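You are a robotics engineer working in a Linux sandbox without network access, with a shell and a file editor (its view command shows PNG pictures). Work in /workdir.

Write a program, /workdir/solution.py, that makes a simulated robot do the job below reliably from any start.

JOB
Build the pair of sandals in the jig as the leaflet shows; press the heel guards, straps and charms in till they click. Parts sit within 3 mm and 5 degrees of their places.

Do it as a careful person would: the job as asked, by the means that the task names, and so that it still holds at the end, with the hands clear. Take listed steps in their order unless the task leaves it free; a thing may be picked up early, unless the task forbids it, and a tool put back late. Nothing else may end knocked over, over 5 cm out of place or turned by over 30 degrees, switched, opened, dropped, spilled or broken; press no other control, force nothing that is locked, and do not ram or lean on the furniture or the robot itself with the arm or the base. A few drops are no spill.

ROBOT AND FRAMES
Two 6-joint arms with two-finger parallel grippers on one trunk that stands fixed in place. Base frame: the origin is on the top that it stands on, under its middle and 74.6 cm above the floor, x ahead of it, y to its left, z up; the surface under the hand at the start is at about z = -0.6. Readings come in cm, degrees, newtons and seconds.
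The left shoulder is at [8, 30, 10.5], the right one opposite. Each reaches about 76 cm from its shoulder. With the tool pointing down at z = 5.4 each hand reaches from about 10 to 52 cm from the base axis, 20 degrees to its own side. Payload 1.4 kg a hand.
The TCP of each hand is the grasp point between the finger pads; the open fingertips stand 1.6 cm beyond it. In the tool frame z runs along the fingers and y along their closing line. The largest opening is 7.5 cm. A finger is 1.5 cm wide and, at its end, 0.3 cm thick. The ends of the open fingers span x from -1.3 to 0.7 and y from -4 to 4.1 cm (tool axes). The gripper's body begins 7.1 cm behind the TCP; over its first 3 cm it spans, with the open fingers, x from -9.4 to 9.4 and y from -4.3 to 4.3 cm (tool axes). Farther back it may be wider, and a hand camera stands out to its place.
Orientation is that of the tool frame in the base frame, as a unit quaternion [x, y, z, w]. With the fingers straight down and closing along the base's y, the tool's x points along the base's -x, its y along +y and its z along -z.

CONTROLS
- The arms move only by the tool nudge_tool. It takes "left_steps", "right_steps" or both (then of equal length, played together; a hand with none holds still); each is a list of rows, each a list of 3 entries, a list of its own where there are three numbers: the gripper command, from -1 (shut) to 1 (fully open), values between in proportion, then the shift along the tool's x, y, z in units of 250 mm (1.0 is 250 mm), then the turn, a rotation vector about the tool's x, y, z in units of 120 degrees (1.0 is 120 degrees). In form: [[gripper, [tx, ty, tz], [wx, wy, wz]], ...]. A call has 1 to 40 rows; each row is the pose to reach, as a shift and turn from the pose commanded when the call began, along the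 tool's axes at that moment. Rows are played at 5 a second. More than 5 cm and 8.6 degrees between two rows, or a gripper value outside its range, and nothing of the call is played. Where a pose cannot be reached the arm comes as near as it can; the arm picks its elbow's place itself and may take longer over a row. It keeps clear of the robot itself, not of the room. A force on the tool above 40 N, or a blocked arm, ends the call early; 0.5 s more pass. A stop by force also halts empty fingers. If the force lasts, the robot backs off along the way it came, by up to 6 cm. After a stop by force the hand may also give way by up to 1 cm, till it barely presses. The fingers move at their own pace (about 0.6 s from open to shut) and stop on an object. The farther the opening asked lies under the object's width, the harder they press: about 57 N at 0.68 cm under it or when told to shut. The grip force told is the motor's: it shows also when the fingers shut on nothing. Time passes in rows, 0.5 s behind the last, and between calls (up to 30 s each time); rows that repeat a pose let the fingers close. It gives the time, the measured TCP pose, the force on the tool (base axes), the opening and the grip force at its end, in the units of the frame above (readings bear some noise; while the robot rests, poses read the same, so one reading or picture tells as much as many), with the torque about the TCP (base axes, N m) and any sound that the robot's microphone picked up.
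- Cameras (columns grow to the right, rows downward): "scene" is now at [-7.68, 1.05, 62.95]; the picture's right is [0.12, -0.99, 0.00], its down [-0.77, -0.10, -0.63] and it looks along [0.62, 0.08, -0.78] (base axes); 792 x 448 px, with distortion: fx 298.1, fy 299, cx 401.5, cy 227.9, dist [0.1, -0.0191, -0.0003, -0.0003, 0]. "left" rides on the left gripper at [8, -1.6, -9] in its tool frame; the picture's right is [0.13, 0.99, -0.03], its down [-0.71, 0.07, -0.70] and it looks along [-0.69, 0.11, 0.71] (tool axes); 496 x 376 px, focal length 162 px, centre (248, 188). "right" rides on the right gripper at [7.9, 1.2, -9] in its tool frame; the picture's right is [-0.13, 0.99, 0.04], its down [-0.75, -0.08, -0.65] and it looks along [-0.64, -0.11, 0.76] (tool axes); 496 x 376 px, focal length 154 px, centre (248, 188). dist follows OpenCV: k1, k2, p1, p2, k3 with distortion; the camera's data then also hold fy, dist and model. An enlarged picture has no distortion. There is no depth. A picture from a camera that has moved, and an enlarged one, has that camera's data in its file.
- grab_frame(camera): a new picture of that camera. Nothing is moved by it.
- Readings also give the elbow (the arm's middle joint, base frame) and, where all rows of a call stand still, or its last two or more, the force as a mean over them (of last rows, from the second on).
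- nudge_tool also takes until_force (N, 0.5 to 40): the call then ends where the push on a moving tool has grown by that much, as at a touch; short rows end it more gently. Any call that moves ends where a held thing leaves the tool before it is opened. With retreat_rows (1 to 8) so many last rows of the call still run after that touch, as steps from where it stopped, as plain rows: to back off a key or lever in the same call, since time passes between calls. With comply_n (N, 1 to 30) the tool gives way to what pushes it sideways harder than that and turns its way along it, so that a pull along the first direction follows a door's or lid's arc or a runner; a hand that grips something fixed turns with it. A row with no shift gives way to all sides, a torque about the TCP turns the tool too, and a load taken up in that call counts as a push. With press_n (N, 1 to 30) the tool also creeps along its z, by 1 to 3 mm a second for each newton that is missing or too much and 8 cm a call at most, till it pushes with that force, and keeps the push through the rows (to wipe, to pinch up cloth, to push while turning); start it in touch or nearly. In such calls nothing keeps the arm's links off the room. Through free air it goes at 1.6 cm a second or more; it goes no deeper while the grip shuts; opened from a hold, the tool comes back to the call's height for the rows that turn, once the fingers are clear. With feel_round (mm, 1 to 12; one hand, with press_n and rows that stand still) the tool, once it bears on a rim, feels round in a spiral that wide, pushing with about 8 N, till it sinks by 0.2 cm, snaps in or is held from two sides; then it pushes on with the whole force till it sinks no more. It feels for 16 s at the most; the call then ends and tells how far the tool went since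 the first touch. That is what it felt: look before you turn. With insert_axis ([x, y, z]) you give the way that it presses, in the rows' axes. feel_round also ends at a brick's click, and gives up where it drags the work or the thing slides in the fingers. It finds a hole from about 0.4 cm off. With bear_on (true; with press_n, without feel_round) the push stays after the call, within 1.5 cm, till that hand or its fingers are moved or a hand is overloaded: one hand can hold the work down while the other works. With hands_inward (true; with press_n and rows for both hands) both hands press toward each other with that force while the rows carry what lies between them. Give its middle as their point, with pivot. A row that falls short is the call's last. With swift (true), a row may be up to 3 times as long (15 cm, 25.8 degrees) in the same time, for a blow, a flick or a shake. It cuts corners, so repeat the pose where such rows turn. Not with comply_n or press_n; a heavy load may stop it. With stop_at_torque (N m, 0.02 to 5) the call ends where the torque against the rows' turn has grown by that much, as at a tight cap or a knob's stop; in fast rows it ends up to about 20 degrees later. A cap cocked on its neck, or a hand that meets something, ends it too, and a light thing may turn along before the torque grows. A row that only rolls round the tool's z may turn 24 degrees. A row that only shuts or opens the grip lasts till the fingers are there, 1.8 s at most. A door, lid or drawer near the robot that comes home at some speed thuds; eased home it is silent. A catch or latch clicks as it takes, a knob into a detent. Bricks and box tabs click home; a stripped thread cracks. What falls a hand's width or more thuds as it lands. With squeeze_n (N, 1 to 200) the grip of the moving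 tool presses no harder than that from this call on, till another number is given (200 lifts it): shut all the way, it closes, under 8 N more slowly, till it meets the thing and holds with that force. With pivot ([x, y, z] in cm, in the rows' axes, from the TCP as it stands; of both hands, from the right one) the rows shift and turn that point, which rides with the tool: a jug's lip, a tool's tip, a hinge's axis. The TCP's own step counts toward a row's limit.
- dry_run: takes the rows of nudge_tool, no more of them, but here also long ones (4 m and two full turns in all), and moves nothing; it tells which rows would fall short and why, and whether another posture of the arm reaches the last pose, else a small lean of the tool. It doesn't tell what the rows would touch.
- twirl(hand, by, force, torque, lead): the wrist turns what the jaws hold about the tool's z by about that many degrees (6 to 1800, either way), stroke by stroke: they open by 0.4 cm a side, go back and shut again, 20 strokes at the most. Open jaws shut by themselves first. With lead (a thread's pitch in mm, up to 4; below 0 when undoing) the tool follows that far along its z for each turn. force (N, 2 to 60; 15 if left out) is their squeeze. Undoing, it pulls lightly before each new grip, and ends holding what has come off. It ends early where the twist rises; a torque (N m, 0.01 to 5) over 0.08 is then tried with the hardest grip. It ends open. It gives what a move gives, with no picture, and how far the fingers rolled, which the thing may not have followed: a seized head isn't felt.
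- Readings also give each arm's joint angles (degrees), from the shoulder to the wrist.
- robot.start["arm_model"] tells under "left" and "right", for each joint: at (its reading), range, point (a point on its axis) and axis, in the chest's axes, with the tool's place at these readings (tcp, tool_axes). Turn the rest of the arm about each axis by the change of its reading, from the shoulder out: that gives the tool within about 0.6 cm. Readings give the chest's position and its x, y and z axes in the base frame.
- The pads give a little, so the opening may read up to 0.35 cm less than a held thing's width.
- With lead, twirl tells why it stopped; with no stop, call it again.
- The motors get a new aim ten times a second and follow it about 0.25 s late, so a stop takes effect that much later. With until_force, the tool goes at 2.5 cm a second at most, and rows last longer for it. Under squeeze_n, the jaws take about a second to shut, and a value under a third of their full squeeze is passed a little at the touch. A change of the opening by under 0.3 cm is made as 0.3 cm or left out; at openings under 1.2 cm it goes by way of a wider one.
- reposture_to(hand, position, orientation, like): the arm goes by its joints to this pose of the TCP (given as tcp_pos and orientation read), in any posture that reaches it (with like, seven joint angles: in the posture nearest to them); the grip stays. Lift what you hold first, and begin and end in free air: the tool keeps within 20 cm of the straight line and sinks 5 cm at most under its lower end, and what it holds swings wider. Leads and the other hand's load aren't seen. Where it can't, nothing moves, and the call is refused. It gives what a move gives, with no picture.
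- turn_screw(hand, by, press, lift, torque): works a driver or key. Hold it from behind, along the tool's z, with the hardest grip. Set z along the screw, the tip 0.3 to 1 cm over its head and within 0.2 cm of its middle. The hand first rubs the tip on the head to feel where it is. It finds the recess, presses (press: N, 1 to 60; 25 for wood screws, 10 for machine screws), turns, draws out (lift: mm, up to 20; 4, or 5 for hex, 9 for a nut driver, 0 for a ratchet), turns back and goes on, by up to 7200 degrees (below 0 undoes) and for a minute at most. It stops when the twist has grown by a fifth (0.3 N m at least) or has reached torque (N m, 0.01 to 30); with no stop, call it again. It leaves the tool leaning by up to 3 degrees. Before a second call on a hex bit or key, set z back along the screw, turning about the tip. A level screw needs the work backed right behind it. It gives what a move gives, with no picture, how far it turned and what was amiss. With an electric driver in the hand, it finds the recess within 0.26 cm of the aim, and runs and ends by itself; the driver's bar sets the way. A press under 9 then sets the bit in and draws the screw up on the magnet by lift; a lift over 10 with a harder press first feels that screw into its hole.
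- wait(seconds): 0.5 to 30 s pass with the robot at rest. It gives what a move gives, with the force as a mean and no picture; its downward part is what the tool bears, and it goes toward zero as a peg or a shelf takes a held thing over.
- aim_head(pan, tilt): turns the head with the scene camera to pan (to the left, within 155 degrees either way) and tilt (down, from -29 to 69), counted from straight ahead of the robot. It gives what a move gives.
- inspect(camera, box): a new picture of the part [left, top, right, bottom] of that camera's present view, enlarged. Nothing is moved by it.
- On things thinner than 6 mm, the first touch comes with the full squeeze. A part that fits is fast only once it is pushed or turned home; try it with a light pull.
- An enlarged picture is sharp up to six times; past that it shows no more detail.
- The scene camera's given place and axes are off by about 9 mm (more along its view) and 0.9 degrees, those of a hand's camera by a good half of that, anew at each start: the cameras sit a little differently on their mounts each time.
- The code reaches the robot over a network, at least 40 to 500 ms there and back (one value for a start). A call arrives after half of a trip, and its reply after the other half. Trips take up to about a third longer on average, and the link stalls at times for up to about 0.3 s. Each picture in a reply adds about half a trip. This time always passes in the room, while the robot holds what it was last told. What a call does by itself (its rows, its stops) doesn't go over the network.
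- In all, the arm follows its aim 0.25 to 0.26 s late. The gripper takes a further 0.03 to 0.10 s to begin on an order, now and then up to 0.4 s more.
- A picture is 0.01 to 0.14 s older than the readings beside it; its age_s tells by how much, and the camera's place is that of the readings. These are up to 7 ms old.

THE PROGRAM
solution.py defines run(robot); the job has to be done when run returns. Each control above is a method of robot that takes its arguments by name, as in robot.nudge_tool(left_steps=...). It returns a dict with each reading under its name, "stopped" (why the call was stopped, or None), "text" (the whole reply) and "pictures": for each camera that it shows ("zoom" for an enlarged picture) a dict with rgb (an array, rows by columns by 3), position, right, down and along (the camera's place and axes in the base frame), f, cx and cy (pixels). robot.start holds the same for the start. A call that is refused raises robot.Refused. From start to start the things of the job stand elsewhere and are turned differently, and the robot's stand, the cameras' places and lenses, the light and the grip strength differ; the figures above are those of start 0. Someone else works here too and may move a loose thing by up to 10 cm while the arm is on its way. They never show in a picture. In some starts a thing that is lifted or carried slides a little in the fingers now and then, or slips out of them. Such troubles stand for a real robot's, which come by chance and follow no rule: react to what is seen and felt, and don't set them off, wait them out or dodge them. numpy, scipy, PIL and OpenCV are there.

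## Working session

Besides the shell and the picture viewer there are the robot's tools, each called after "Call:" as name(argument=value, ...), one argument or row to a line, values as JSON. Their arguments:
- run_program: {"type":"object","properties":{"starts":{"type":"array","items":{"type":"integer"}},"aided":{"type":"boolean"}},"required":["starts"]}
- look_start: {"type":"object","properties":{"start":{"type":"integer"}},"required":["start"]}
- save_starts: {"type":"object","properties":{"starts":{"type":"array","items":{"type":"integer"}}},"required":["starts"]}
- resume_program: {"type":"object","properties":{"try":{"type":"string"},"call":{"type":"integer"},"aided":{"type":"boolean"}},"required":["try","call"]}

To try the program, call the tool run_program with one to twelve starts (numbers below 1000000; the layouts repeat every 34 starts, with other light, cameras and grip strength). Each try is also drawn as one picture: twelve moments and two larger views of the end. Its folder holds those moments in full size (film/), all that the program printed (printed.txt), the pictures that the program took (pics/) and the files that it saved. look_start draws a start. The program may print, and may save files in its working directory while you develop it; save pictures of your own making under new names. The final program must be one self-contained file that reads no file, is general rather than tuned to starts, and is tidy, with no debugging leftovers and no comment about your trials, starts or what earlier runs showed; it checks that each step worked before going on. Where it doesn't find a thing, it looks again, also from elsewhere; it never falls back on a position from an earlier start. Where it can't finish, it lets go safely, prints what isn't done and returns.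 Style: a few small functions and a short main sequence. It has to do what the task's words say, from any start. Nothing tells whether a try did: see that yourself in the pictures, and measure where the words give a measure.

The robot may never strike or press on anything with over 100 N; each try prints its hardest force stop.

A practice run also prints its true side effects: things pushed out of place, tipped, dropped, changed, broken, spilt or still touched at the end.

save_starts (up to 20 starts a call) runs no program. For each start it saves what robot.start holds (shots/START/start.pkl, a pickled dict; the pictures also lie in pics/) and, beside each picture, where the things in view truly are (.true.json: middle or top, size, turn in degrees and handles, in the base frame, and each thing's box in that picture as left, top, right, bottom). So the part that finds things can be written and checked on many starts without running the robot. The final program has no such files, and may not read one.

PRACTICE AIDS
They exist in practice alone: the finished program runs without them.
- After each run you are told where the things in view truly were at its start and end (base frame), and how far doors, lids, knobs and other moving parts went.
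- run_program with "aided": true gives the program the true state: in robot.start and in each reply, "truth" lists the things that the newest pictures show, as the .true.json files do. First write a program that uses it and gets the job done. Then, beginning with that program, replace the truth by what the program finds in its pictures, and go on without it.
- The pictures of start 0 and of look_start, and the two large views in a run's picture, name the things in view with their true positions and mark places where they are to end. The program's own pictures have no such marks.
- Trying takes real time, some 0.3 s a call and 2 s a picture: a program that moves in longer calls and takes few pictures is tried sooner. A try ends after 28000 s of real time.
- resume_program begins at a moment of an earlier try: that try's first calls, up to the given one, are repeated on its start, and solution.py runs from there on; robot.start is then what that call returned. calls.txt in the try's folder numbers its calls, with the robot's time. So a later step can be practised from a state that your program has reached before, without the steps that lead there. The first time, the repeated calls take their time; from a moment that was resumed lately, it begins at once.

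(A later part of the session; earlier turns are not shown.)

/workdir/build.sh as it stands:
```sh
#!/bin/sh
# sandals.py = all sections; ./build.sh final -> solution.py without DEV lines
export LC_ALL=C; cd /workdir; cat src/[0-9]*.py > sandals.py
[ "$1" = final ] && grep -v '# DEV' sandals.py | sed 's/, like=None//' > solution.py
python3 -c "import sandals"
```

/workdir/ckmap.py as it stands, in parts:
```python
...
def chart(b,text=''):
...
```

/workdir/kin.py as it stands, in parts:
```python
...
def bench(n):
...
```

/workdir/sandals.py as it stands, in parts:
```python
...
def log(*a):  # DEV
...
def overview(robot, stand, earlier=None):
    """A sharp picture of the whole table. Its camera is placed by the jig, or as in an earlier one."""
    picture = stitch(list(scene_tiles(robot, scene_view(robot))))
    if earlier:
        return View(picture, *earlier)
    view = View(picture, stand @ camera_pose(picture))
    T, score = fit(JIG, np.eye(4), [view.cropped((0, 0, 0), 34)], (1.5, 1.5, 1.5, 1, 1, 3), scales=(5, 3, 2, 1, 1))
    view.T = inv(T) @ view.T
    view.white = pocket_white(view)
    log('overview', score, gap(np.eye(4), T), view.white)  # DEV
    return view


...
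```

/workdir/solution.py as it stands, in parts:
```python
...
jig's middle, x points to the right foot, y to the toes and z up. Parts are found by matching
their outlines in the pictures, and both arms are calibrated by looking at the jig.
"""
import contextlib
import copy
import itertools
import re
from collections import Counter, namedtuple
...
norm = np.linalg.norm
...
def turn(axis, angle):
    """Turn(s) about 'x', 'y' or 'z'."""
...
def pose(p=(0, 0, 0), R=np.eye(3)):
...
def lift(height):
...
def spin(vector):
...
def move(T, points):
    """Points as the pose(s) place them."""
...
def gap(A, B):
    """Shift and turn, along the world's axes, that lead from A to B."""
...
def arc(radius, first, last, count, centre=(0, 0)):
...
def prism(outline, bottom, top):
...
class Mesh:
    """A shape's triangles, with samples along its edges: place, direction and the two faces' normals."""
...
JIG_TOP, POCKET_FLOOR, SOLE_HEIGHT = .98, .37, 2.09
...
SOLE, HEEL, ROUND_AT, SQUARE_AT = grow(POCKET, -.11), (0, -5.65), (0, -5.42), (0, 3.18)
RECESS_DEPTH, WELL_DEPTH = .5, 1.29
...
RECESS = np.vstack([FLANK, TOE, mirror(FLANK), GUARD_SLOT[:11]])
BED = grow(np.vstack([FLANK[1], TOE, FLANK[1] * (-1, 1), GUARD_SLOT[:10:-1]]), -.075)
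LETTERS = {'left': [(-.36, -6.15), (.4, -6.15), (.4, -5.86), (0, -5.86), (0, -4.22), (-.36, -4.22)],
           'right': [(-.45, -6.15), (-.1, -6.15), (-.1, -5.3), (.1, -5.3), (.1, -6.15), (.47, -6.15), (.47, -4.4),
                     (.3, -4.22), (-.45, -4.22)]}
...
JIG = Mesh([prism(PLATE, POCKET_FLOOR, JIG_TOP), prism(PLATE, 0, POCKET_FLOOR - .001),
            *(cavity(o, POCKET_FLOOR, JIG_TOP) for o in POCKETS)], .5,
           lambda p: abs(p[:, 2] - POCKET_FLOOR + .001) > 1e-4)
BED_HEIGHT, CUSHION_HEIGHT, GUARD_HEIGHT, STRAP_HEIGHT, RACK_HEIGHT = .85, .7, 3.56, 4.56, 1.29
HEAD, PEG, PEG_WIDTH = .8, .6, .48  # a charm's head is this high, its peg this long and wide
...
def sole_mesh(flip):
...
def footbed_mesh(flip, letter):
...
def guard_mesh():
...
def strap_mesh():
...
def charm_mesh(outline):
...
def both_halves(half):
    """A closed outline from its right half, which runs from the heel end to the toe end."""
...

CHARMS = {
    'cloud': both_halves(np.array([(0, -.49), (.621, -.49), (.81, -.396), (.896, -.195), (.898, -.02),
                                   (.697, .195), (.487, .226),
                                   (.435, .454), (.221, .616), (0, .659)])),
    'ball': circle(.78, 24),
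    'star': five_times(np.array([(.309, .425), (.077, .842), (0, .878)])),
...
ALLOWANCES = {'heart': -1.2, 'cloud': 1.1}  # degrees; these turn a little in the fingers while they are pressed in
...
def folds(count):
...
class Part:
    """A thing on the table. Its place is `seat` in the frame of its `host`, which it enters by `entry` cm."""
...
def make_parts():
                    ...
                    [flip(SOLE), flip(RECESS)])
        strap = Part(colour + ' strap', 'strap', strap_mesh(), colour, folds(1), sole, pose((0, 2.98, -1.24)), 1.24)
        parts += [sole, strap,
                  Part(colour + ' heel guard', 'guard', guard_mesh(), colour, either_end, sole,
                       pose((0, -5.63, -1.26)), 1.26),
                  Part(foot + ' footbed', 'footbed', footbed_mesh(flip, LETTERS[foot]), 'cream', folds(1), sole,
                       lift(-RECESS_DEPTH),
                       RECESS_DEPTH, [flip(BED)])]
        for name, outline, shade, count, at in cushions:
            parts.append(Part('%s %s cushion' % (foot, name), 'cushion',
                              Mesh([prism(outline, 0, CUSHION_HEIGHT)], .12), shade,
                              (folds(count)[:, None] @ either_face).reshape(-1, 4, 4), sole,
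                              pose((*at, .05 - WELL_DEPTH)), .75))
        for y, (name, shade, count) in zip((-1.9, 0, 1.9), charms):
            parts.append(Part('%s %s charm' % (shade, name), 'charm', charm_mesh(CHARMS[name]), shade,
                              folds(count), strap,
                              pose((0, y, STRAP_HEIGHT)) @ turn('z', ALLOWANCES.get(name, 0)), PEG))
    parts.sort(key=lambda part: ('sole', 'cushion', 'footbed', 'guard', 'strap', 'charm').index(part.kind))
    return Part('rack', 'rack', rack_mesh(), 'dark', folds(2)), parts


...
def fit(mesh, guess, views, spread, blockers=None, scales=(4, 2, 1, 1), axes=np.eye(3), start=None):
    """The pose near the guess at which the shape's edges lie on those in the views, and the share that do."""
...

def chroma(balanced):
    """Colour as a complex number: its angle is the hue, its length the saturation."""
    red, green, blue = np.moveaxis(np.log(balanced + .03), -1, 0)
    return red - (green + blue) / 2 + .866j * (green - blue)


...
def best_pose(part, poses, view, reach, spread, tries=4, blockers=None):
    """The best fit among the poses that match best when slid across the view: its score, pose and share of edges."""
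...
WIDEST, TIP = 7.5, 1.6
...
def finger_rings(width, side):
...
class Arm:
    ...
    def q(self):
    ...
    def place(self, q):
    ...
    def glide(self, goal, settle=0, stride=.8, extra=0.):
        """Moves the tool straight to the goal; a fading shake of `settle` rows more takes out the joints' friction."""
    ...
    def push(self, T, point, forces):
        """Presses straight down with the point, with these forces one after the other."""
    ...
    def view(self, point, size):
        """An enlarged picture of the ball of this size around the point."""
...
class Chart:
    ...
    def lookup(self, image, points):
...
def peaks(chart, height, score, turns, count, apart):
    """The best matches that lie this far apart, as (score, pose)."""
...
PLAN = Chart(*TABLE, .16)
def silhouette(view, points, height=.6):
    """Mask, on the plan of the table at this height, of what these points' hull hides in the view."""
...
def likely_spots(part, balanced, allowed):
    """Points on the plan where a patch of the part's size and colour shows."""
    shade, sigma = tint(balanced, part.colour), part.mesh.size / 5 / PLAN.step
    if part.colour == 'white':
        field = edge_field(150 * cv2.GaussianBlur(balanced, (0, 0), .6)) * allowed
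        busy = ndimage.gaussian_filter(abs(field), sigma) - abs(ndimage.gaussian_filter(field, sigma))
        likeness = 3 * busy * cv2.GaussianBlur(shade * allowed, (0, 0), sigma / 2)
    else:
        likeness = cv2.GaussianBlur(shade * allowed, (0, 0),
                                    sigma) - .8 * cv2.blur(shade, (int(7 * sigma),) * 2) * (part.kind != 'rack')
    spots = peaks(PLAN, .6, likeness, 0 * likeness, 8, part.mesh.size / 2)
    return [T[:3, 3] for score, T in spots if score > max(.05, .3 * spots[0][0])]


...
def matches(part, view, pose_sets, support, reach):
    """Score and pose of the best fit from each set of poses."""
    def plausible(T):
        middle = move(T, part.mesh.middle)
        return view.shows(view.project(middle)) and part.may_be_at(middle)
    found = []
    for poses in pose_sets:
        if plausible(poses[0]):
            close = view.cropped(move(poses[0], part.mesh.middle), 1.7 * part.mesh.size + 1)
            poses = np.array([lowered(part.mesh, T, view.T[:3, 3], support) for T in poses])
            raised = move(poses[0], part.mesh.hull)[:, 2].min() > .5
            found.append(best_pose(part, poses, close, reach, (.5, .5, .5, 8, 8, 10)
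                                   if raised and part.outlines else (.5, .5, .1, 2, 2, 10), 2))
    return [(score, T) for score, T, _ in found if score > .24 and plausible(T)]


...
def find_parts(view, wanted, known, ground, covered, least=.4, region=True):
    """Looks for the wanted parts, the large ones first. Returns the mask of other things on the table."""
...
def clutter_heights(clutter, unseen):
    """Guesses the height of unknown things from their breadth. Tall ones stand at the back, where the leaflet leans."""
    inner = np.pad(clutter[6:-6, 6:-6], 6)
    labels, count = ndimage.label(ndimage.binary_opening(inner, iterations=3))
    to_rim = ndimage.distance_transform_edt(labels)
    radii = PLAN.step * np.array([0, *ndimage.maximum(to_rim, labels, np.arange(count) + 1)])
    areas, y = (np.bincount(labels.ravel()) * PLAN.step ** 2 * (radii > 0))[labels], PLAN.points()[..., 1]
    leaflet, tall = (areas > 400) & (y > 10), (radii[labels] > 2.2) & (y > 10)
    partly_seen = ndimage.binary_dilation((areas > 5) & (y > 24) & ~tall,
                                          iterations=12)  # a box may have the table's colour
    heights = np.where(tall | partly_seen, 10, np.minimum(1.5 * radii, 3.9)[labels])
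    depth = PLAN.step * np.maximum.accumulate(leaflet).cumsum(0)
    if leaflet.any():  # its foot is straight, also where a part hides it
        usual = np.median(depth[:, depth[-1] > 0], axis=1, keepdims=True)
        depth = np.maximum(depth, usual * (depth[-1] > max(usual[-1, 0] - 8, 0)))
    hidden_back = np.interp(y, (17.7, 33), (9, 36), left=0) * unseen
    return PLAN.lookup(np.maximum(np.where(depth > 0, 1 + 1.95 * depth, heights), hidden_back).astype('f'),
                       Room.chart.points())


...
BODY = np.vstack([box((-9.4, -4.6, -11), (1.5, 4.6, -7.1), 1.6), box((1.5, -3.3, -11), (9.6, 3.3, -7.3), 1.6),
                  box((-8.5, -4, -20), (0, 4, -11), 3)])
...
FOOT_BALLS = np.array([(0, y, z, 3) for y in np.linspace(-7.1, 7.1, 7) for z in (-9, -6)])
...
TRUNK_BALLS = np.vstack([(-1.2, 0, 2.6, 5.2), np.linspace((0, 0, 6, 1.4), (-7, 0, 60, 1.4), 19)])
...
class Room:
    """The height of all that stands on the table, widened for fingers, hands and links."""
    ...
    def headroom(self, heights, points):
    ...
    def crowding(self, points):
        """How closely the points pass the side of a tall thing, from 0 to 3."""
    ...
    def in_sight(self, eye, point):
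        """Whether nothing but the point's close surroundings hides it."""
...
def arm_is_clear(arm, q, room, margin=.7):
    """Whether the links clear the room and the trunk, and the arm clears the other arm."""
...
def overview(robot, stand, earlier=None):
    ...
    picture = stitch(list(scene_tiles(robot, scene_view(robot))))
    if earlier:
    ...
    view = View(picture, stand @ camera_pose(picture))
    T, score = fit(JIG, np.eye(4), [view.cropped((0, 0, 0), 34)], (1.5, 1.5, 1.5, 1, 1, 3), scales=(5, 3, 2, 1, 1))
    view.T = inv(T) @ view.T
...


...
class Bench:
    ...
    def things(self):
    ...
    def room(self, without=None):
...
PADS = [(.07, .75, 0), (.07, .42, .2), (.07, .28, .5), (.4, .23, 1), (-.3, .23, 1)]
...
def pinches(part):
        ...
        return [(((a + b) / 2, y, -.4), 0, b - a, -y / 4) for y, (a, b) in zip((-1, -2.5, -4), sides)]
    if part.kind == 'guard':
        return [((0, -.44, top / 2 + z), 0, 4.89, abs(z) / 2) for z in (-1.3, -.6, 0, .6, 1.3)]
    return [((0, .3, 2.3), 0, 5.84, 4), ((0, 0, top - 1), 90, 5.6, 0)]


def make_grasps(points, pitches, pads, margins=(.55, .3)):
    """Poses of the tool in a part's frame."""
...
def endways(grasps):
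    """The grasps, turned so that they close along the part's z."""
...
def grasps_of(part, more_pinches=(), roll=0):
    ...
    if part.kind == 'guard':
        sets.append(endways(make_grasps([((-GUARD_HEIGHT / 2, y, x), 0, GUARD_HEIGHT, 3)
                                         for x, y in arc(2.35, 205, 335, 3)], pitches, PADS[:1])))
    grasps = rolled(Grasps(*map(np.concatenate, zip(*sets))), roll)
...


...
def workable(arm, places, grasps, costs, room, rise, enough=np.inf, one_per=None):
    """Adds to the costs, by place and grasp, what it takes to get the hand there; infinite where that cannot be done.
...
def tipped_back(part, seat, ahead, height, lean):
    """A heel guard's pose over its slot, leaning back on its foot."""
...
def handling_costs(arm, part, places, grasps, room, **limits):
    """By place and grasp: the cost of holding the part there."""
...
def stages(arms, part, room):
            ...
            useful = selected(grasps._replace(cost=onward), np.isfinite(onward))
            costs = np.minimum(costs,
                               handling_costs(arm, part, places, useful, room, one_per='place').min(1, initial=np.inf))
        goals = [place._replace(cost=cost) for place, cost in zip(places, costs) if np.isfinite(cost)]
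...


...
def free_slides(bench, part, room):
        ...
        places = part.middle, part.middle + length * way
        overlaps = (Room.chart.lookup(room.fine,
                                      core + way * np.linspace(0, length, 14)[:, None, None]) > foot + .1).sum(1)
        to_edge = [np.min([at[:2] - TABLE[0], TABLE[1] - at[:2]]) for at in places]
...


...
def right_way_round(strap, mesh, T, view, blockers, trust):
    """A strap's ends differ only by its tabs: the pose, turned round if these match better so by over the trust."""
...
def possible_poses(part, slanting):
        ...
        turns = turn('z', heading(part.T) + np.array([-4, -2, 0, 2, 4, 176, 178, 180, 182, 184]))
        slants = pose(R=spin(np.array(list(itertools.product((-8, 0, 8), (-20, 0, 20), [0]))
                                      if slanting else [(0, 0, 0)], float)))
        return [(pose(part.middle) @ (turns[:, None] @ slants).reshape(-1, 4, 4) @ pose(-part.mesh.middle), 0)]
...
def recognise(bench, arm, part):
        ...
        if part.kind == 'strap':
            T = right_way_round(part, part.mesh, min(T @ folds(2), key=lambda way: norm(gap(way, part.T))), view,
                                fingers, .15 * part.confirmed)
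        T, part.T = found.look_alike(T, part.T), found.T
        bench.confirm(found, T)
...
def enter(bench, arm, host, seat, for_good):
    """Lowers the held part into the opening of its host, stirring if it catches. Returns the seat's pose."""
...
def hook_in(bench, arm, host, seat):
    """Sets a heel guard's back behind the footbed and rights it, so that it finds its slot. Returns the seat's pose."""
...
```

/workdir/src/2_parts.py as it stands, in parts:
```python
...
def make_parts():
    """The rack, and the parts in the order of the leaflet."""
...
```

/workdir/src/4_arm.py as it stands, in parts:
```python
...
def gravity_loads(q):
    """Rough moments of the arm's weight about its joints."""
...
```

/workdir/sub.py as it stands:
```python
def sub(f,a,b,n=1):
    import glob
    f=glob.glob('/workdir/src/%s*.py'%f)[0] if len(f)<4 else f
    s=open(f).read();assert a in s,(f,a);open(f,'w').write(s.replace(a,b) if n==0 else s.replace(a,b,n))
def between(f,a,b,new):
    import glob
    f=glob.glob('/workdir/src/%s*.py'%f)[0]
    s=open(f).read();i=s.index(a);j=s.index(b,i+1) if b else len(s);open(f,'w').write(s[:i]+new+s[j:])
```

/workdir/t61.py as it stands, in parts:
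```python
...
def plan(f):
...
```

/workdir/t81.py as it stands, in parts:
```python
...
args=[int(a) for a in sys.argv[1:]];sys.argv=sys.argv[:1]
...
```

```bash
cd /workdir; python3 - <<'E'
from sub import *
between('2_',"CHARMS = {","    'ball':","""CHARMS = {
    'cloud': both_halves(np.array([(0, -.49), (.621, -.49), (.81, -.396), (.896, -.195), (.898, -.02),
                                   (.697, .195), (.487, .226), (.435, .454), (.221, .616), (0, .659)])),
""")
between('2_',"            parts.append(Part('%s %s cushion'","    parts.sort(","""            mesh, symmetry = Mesh([prism(outline, 0, CUSHION_HEIGHT)], .12), folds(count)[:, None] @ either_face
            parts.append(Part('%s %s cushion' % (foot, name), 'cushion', mesh, shade, symmetry.reshape(-1, 4, 4),
                              sole, pose((*at, .05 - WELL_DEPTH)), .75))
        for y, (name, shade, count) in zip((-1.9, 0, 1.9), charms):
            parts.append(Part('%s %s charm' % (shade, name), 'charm', charm_mesh(CHARMS[name]), shade, folds(count),
                              strap, pose((0, y, STRAP_HEIGHT)) @ turn('z', ALLOWANCES.get(name, 0)), PEG))
""")
between('5_',"        likeness = cv2.GaussianBlur(shade * allowed, (0, 0),\n","    spots = peaks(PLAN","""        surroundings = cv2.blur(shade, (int(7 * sigma),) * 2) * (part.kind != 'rack')
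        likeness = cv2.GaussianBlur(shade * allowed, (0, 0), sigma) - .8 * surroundings
""")
between('5_',"            found.append(best_pose(part, poses, close","    return [(score, T) for score, T, _ in found","""            spread = (.5, .5, .5, 8, 8, 10) if raised and part.outlines else (.5, .5, .1, 2, 2, 10)
            found.append(best_pose(part, poses, close, reach, spread, 2))
""")
between('5_',"    partly_seen = ndimage","    heights = np.where(tall","""    # A box may have the table's colour
    partly_seen = ndimage.binary_dilation((areas > 5) & (y > 24) & ~tall, iterations=12)
""")
sub('8_',"""        sets.append(endways(make_grasps([((-GUARD_HEIGHT / 2, y, x), 0, GUARD_HEIGHT, 3)
                                         for x, y in arc(2.35, 205, 335, 3)], pitches, PADS[:1])))""","""        rims = [((-GUARD_HEIGHT / 2, y, x), 0, GUARD_HEIGHT, 3) for x, y in arc(2.35, 205, 335, 3)]
        sets.append(endways(make_grasps(rims, pitches, PADS[:1])))""")
sub('8_',"""            costs = np.minimum(costs,
                               handling_costs(arm, part, places, useful, room, one_per='place').min(1, initial=np.inf))""","""            by_grasp = handling_costs(arm, part, places, useful, room, one_per='place')
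            costs = np.minimum(costs, by_grasp.min(1, initial=np.inf))""")
sub('8_',"""        overlaps = (Room.chart.lookup(room.fine,
                                      core + way * np.linspace(0, length, 14)[:, None, None]) > foot + .1).sum(1)""","""        track = core + way * np.linspace(0, length, 14)[:, None, None]
        overlaps = (Room.chart.lookup(room.fine, track) > foot + .1).sum(1)""")
sub('9_',"""        slants = pose(R=spin(np.array(list(itertools.product((-8, 0, 8), (-20, 0, 20), [0]))
                                      if slanting else [(0, 0, 0)], float)))""","""        tips = list(itertools.product((-8, 0, 8), (-20, 0, 20), [0])) if slanting else [(0, 0, 0)]
        slants = pose(R=spin(np.array(tips, float)))""")
between('9_',"            T = right_way_round(part, part.mesh, min(","        T, part.T = found","""            T = min(T @ folds(2), key=lambda way: norm(gap(way, part.T)))
            T = right_way_round(part, part.mesh, T, view, fingers, .15 * part.confirmed)
""")
E
./build.sh final; awk 'length>120{print FNR": "$0}' solution.py;  diff <(cat src_060b/[0-9]_*.py) <(cat src/[0-9]_*.py) | grep "^>" | cut -c3- | python3 -c "
import sys
L=sys.stdin.read().split('\n')
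for a,b in zip(L,L[1:]):
    ia,ib=(len(x)-len(x.lstrip()) for x in (a,b))
    if ib>ia and not a.rstrip().endswith(':') and not b.lstrip().startswith('for ') and ib<30 and ib-ia>4 and (a.count('(')+a.count('[')+a.count('{')>a.count(')')+a.count(']')+a.count('}')):print(a);print(b)
"
```

```text
    return skin(ring(grow(outline, .01), top), ring(outline, top), ring(outline, bottom),
                ring(grow(outline, -.01), bottom))
TOE = np.array([(2.53, 6.1), (2.13, 6.81), (1.53, 7.43), (.815, 7.84), (-.1, 8.02), (-1.05, 7.9), (-1.88, 7.48),
                (-2.53, 6.63)])
           'right': [(-.45, -6.15), (-.1, -6.15), (-.1, -5.3), (.1, -5.3), (.1, -6.15), (.47, -6.15), (.47, -4.4),
                     (.3, -4.22), (-.45, -4.22)]}
    return Mesh([*layers, cavity(flip(RECESS), -RECESS_DEPTH, 0), *wells, *slots], .25, shown,
                [ring(flip(RECESS), -RECESS_DEPTH)])
        score, spot = max((hint for hint in self.hints if self.may_be_at(hint[1])), key=lambda hint: hint[0],
                          default=(0, None))
        sole = Part(foot + ' sole', 'sole', sole_mesh(flip), 'white', folds(1), jig,
                    pose((x, 0, POCKET_FLOOR + SOLE_HEIGHT)), .6,
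                  Part(colour + ' heel guard', 'guard', guard_mesh(), colour, either_end, sole,
                       pose((0, -5.63, -1.26)), 1.26),
                  Part(foot + ' footbed', 'footbed', footbed_mesh(flip, LETTERS[foot]), 'cream', folds(1), sole,
                       lift(-RECESS_DEPTH),
COLOURS = {'blue': (-153, 20, .3, 9), 'pink': (-15, 16, .25, .8), 'cream': (53, 14, .27, .62),
           'orange': (32, 13, .5, 9),
        outlines.append(creases[k % 8]
                        + np.maximum(inside * (1 - outside), .6 * (colour == 'white') * creases[k % 8]) - .6)
LINKS = [('z', (0, 0, 0)), ('y', (2, 0, 0)), ('y', (0, 0, 26.4)), ('y', (-6, 0, 24.5)), ('x', (0, 0, 7.4)),
         ('z', (0, 0, 0))]
FINGER = np.array([(TIP, -.5, .65, .005, .2), (-1.1, -3, .65, .08, .68), (-3, -5, .65, .2, 1.5),
                   (-5.1, -9.5, .65, .28, 2.55)])
    levers = np.einsum('jk,...kx->...jx', np.triu(np.ones((6, 6))) * masses,
                       centres) - masses[::-1].cumsum()[::-1, None] * places
        best = least_squares(misses, ((self.terms - self.USUAL) / self.SPREAD).ravel(), loss='soft_l1',
                             f_scale=2.5, max_nfev=20)
        cv2.warpAffine(tile['rgb'], np.c_[zoom * np.eye(2), first - low + (zoom - 1) / 2], size, rgb,
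                       borderMode=cv2.BORDER_TRANSPARENT)
        np.add.at(template, (at.imag.round().astype(int), at.real.round().astype(int)),
                  normals * way ** 2 / abs(normals).sum())
        found.append((score[y, x],
                      pose((*(chart.low + chart.step * np.array([x, y])), height)) @ turn('z', turns[y, x])))
    return PLAN.lookup(np.maximum(np.where(depth > 0, 1 + 1.95 * depth, heights), hidden_back).astype('f'),
                       Room.chart.points())
FINGER_BALLS = np.array([(-.8, 3.1, -7.8, 2.6, 0), (-.5, 0, 0, 2.6, .5), (-.3, 1.4, -5.9, 2.9, .5),
                         (-7.7, 1.1, -6.1, 3.4, .5)])
HAND_BALLS = np.vstack([(8.4, 1.9, -10.8, 2.9, 0), (-5.8, 0, -9.3, 5.8, 0),
                        FINGER_BALLS, FINGER_BALLS * (1, -1, 1, 1, -1)])
    local = {1: [(0, 0, 0), (0, 0, 9), (0, 0, 18)], 2: [(0, 0, 0), (-6, 0, 3), (-6, 0, 10), (-6, 0, 17)],
             3: [(0, 0, 0), (-4.5, 0, 6)], 5: [(0, 0, 0)]}
    pieces = [(arm.base, FOOT_BALLS, 0), (arm.base @ chain(read)[..., 1, :, :], UPPER_ARM_BALLS, 0),
              (arm.stand, TRUNK_BALLS, .3),
    passed = move(arm.place(joint_path(way, 3)),
                  np.vstack([BODY_CORNERS, finger_points(max(arm.width, arm.opening))[::9]]))
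        if arm_is_clear(arm, q,
                        room) and room.headroom(room.wide, move(arm.place(q), np.vstack([BODY, (0, 0, TIP)]))) > 2:
    return q[good], (cost + 3 * room.crowding(hand) + 4 * ~room.in_sight(eye, point)
                     + 2 * (8 - past_shoulder).clip(0))[good]
        best = max(best, fit(JIG, guess, [view], (5, 5, 5, 9, 9, 9), scales=(6, 4, 3, 2, 1, 1), start=start),
                   key=lambda f: f[1])
        pieces += [move(arm.tool, np.vstack([BODY_CORNERS, finger_points(WIDEST)])),
                   move(arm.base, ring(BASE_PLATE, -10))]
        return [part for part in self.parts
                if part.T is not None and not part.placed and all(part is not arm.load for arm in self.arms)]
        return [other for other in self.neighbours(part, 0)
                if other.middle[2] > part.middle[2] + .3 and other.mesh.size < part.mesh.size]
        behind = [other for other in others
                  if abs(other.middle[0]) < 22 and other.middle[1] > (9 if other.kind == 'charm' else 19)]
        near = [other for other in self.things()[1:]
                if other is not thing and thing.distance_to([*other.outline, other.middle]) < 3]
        return np.vstack([move(arm.tool, finger_triangles(arm.width)),
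                          *(move(lift(.06) @ other.T, other.mesh.tri) for other in near)])
        clutter = np.where(self.unseen, clutter,
                           (clutter | unseen) & (Room.chart.lookup(self.clutter, PLAN.points()) > 0))
            hand = np.any([silhouette(view, move(arm.tool, np.vstack(finger_rings(WIDEST, side)))) for side in (-1, 1)],
                          0)
            find_parts(view, [part for part in self.parts if part.T is None], self.things(), self.ground,
                       hand, .48, region)
        rest = [*ring(circle(9, 4), 0),
                *move(self.stand, [(x, y, 0) for x in (18, 36, 54, 0) for y in range(-54, 55, 18)])]
        ways = [(self.look_over, part.last_places[-1:]), (part.follow_hint, [.24] * 3),
                (self.look_over, sorted(unknown, key=norm)[:5] + first),
               'strap': [*(((x, 0, 3.3), 90, 5.6, abs(x)) for x in (-2.3, -1.3, 1.3, 2.3)),
                         *(((0, y, 2.6), 0, 5.84, 4) for y in (-1.7, 1.7))]}
    sets = [make_grasps([*pinches(part), *more_pinches], pitches,
                        {'charm': PADS[1:], 'guard': DEEP_PADS}.get(part.kind, PADS))]
    return workable(arm, pose(np.outer(short, (0, 0, 1))) @ poses, grasps, costs, room,
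                    HANDLING[part.kind].rise, **limits)
    ways = sorted((way for arm in bench.arms if slides for way in pushes(arm, part, slides, room, without)),
                  key=lambda way: way[0])
    flat = room.headroom(room.wide,
                         points) > lowest[2] - level - .05 and Room.chart.lookup(room.fine, lowest) > level - .1
        arm.push(arm.tool
                 if part.clicked else T, point, np.r_[np.linspace(reached, 0, int(reached // 4) + 2)[1:], 0, 0])
                arm.stir(lift(-depth) @ rim, move(rim, corners).mean(0), reach,
                         32 * reach / part.mesh.size * (part.kind != 'charm'), force)
    costs = workable(arm, tipped_back(arm.load, seat, 0, 0, leans), present_hold(arm), -leans[:, None],
                     bench.room(), .6)[:, 0]
        for T in tipped_back(part, aim, .15, .08,
                             lean), tipped_back(part, target, .13, -.45, lean), tipped_back(part, target, .03, -.6, 0):
    costs = workable(arm, lift(plan.place.short + .15) @ poses, present_hold(arm), abs(leans)[:, None], bench.room(),
                     handling.rise - .5)[:, 0]
        target = hook_in(bench, arm, host,
                         seat) if part.kind == 'guard' else enter(bench, arm, host, seat, plan.place.is_seat)
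    grasps = make_grasps([((0, 0, 0), way, opening, way / 90) for way in ways], np.arange(-35., 36, 5),
                         [(.07, 0, 0)], (0,))
    costs = [workable(arm, lift(.6) @ pose([top]), grasps, grasps.cost[None] + (arm is not bench.active), bench.room(),
                      1)[0] for arm in bench.arms]
    for way, parts in [(lay_down, [part, *near]), (fetch, [part]), (slide, [part]),
                       (lay_down, further), (fetch, further), (slide, further)]:
```

```bash
cd /workdir; python3 - <<'E'
from sub import *
between('2_',"        sole = Part(foot + ' sole'","        for name, outline, shade","""        sole = Part(foot + ' sole', 'sole', sole_mesh(flip), 'white', folds(1),
                    jig, pose((x, 0, POCKET_FLOOR + SOLE_HEIGHT)), .6, [flip(SOLE), flip(RECESS)])
        footbed = Part(foot + ' footbed', 'footbed', footbed_mesh(flip, LETTERS[foot]), 'cream', folds(1),
                       sole, lift(-RECESS_DEPTH), RECESS_DEPTH, [flip(BED)])
        guard = Part(colour + ' heel guard', 'guard', guard_mesh(), colour, either_end,
                     sole, pose((0, -5.63, -1.26)), 1.26)
        strap = Part(colour + ' strap', 'strap', strap_mesh(), colour, folds(1), sole, pose((0, 2.98, -1.24)), 1.24)
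        parts += [sole, footbed, guard, strap]
""")
between('3_',"COLOURS = {","\n\ndef chroma","""COLOURS = {'blue': (-153, 20, .3, 9), 'pink': (-15, 16, .25, .8), 'cream': (53, 14, .27, .62),
           'orange': (32, 13, .5, 9), 'teal': (178, 18, .3, 9), 'yellow': (53, 12, .58, 9),
           'green': (105, 28, .3, 9), 'red': (4, 19, .5, 9), 'purple': (-88, 25, .22, 9),
           'white': (0, 999, -1, .09), 'dark': (0, 999, -1, .25)}
""")
sub('3_',"""        outlines.append(creases[k % 8]
                        + np.maximum(inside * (1 - outside), .6 * (colour == 'white') * creases[k % 8]) - .6)""",
"""        colour_ends = np.maximum(inside * (1 - outside), .6 * (colour == 'white') * creases[k % 8])
        outlines.append(creases[k % 8] + colour_ends - .6)""")
sub('4_',"""    levers = np.einsum('jk,...kx->...jx', np.triu(np.ones((6, 6))) * masses,
                       centres) - masses[::-1].cumsum()[::-1, None] * places""","""    borne = np.triu(np.ones((6, 6))) * masses
    levers = borne @ centres - borne.sum(1, keepdims=True) * places""")
sub('6_',"""              (arm.stand, TRUNK_BALLS, .3),
              (other.base, FOOT_BALLS, .8), (other""","""              (arm.stand, TRUNK_BALLS, .3), (other.base, FOOT_BALLS, .8),
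              (other""")
sub('6_',"""        if arm_is_clear(arm, q,
                        room) and room.headroom(room.wide, move(arm.place(q), np.vstack([BODY, (0, 0, TIP)]))) > 2:""",
"""        hand = move(arm.place(q), np.vstack([BODY, (0, 0, TIP)]))
        if arm_is_clear(arm, q, room) and room.headroom(room.wide, hand) > 2:""")
sub('6_',"""    return q[good], (cost + 3 * room.crowding(hand) + 4 * ~room.in_sight(eye, point)
                     + 2 * (8 - past_shoulder).clip(0))[good]""","""    cost = cost + 3 * room.crowding(hand) + 4 * ~room.in_sight(eye, point) + 2 * (8 - past_shoulder).clip(0)
    return q[good], cost[good]""")
sub('7_',"""            hand = np.any([silhouette(view, move(arm.tool, np.vstack(finger_rings(WIDEST, side)))) for side in (-1, 1)],
                          0)""","""            fingers = [move(arm.tool, np.vstack(finger_rings(WIDEST, side))) for side in (-1, 1)]
            hand = np.any([silhouette(view, finger) for finger in fingers], 0)""")
sub('7_',"""            find_parts(view, [part for part in self.parts if part.T is None], self.things(), self.ground,
                       hand, .48, region)""","""            wanted = [part for part in self.parts if part.T is None]
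            find_parts(view, wanted, self.things(), self.ground, hand, .48, region)""")
sub('9_',"""    flat = room.headroom(room.wide,
                         points) > lowest[2] - level - .05 and Room.chart.lookup(room.fine, lowest) > level - .1""",
"""    flat = room.headroom(room.wide, points) > lowest[2] - level - .05
    flat &= Room.chart.lookup(room.fine, lowest) > level - .1""")
sub('9_',"""        arm.push(arm.tool
                 if part.clicked else T, point, np.r_[np.linspace(reached, 0, int(reached // 4) + 2)[1:], 0, 0])""",
"""        easing = np.r_[np.linspace(reached, 0, int(reached // 4) + 2)[1:], 0, 0]
        arm.push(arm.tool if part.clicked else T, point, easing)""")
sub('9_',"""        for T in tipped_back(part, aim, .15, .08,
                             lean), tipped_back(part, target, .13, -.45, lean), tipped_back(part, target, .03, -.6, 0):
            arm.glide(T @ arm.grasp, 6, .3)""","""        for stage in (aim, .15, .08, lean), (target, .13, -.45, lean), (target, .03, -.6, 0):
            arm.glide(tipped_back(part, *stage) @ arm.grasp, 6, .3)""")
sub('9_',"""        target = hook_in(bench, arm, host,
                         seat) if part.kind == 'guard' else enter(bench, arm, host, seat, plan.place.is_seat)""",
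"""        if part.kind == 'guard':
            target = hook_in(bench, arm, host, seat)
        else:
            target = enter(bench, arm, host, seat, plan.place.is_seat)""")
sub('9_',"""    costs = [workable(arm, lift(.6) @ pose([top]), grasps, grasps.cost[None] + (arm is not bench.active), bench.room(),
                      1)[0] for arm in bench.arms]""","""    above, room = lift(.6) @ pose([top]), bench.room()
    costs = [workable(arm, above, grasps, grasps.cost[None] + (arm is not bench.active), room, 1)[0]
             for arm in bench.arms]""")
sub('1_geo','''their outlines in the pictures, and both arms are calibrated by looking at the jig.
''','''their outlines in the pictures, and both arms are calibrated by looking at the jig.

The main sequence is at the end of the file: `run` surveys the table, and `build` then takes the
parts in the leaflet's order. Each is looked at closely, carried to its seat (by way of other places
if it must be turned over or change hands), pressed home, and checked by sight or by its click.
''')
E
./build.sh final; awk 'length>120{print FNR": "$0}' solution.py; grep -n "DEV\|log(\|snap(\|LAST\|print(" solution.py; python3 - <<'E'
import ast,re,collections
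src=open('/workdir/solution.py').read();t=ast.parse(src)
names=collections.Counter(re.findall(r'\w+',src))
defs=[n.name for n in ast.walk(t) if isinstance(n,(ast.FunctionDef,ast.ClassDef))]+[x.id for n in t.body if isinstance(n,ast.Assign) for x in ast.walk(n) if isinstance(x,ast.Name) and isinstance(x.ctx,ast.Store)]
print('unused',[d for d in defs if names[d]<2])
attrs={n.attr for n in ast.walk(t) if isinstance(n,ast.Attribute) and isinstance(n.ctx,ast.Store)}-{n.attr for n in ast.walk(t) if isinstance(n,ast.Attribute) and isinstance(n.ctx,ast.Load)}
print('attrs',attrs)
for f in ast.walk(t):
    if isinstance(f,ast.FunctionDef):
        st={x.id for x in ast.walk(f) if isinstance(x,ast.Name) and isinstance(x.ctx,ast.Store)}|{a.arg for a in f.args.args}
        ld={x.id for x in ast.walk(f) if isinstance(x,ast.Name) and isinstance(x.ctx,ast.Load)}
        if st-ld-{'_','self'}:print(f.name,st-ld-{'_','self'})
import symtable,builtins
sys_t=symtable.symtable(src,'s','exec');G={s.get_name() for s in sys_t.get_symbols() if s.is_assigned() or s.is_imported()}|set(dir(builtins))
def walk(s):
    for y in s.get_symbols():
        if y.is_global() and y.is_referenced() and y.get_name() not in G:print('undefined',s.get_name(),y.get_name())
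    for c in s.get_children():walk(c)
walk(sys_t)
print(re.findall(r'\n{4,}',src))
E
sed -n '/^def enter/,/^def best_lean/p' solution.py
```

```text
572:    red, green, blue = np.moveaxis(np.log(balanced + .03), -1, 0)
2603:        print('Stopped: %s. Not fitted: %s.' % (why, left))
unused []
attrs set()
overview {'score'}
[]
def enter(bench, arm, host, seat, for_good):
    """Lowers the held part into the opening of its host, stirring if it catches. Returns the seat's pose."""
    part, target = arm.load, host.T @ seat
    force, enough = 3 if for_good else 1.2, .35 if for_good and part.kind == 'charm' else .25
    for _ in range(4):
        arm.glide(lift(part.entry + .55) @ target @ arm.grasp, 6)
        check_hold(bench, arm)
        target = locate(bench, arm, host) @ seat
        rim = lift(part.entry) @ target @ arm.grasp
        corners = move(inv(arm.grasp), part.mesh.hull[move(target, part.mesh.hull)[:, 2].argsort()[:40]])
        deepest = move(rim, finger_points(arm.width))[:, 2].min() - move(rim, corners)[:, 2].min()
        arm.settle(lift(.25) @ rim, .09, corners)
        arm.glide(lift(-.5) @ rim, 6, .2)
        for reach in (.12, .22, 0):
            depth = (move(rim, corners) - move(arm.tool, corners))[:, 2].mean()
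            if part.clicked or depth > enough or depth > deepest - .15 and not (reach and part.kind == 'charm'):
                return target
            if reach:
                arm.stir(lift(-depth) @ rim, move(rim, corners).mean(0), reach,
                         32 * reach / part.mesh.size * (part.kind != 'charm'), force)
    raise Trouble('the %s does not go into the %s' % (part.name, host.name))


def best_lean(bench, arm, seat):Traceback (most recent call last):
  File "<stdin>", line 61, in <module>
  File "/workdir/sub.py", line 4, in sub
    s=open(f).read();assert a in s,(f,a);open(f,'w').write(s.replace(a,b) if n==0 else s.replace(a,b,n))
      ~~~~^^^
FileNotFoundError: [Errno 2] No such file or directory: '1_geo'
```

```bash
cd /workdir; export OPENBLAS_NUM_THREADS=1; cat src_060/[0-9]*.py > /tmp/old.py; python3 - <<'E'
import sys;sys.path.insert(0,'/tmp')
import old,solution as new,numpy as np
q=np.random.default_rng(0).uniform(-60,60,(5,6))
print(abs(old.gravity_loads(q)-new.gravity_loads(q)).max(),abs(old.gravity_loads(q[0])-new.gravity_loads(q[0])).max())
print(sorted(map(tuple,old.HAND_BALLS+0))==sorted(map(tuple,new.HAND_BALLS+0)),old.COLOURS==new.COLOURS)
for a,b in zip(old.make_parts()[1],new.make_parts()[1]):
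    print(a.name==b.name and a.host.name==b.host.name and a.entry==b.entry and np.allclose(a.symmetry,b.symmetry) and np.allclose(a.mesh.tri,b.mesh.tri) and a.colour==b.colour and (a.outlines is None)==(b.outlines is None),abs(a.seat-b.seat).max().round(3),end='; ')
E
timeout 500 ./K "30 21" "9 0" | grep -v Warn | grep -v "ret\b\|return" | cut -c1-400
```

```text
1.7763568394002505e-15 8.881784197001252e-16
True True
True 0.0; True 0.0; True 0.0; True 0.0; True 0.0; True 0.0; True 0.0; True 0.0; True 0.0; True 0.0; True 0.0; True 0.0; True 0.019; True 0.0; True 0.0; True 0.0; True 0.019; True 0.0; 30 43s 31 moves [1 shove left sole]
21 39s 28 moves 
9 44s 32 moves 
0 41s 28 moves 
```

```bash
cd /workdir; python3 - <<'E'
from sub import *
sub('1_','''their outlines in the pictures, and both arms are calibrated by looking at the jig.
''','''their outlines in the pictures, and both arms are calibrated by looking at the jig.

The main sequence is at the end of the file: `run` surveys the table, and `build` then takes the
parts in the leaflet's order. Each is looked at closely, carried to its seat (by way of other places
if it must be turned over or change hands), pressed home, and checked by sight or by its click.
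''')
sub('7_',"T, score = fit(JIG, np.eye(4), [view.cropped","T, _ = fit(JIG, np.eye(4), [view.cropped")
sub('7_',"log('overview', score,","log('overview', _,")
E
./build.sh final; awk 'length>120{print FNR": "$0}' solution.py; head -12 solution.py; cp -r src src_061
```

```text
"""Builds the pair of sandals in the jig.

All poses are 4 x 4 matrices (cm, degrees) in the jig's frame: the origin is on the table under the
jig's middle, x points to the right foot, y to the toes and z up. Parts are found by matching
their outlines in the pictures, and both arms are calibrated by looking at the jig.

The main sequence is at the end of the file: `run` surveys the table, and `build` then takes the
parts in the leaflet's order. Each is looked at closely, carried to its seat (by way of other places
if it must be turned over or change hands), pressed home, and checked by sight or by its click.
"""
import contextlib
import copy
```

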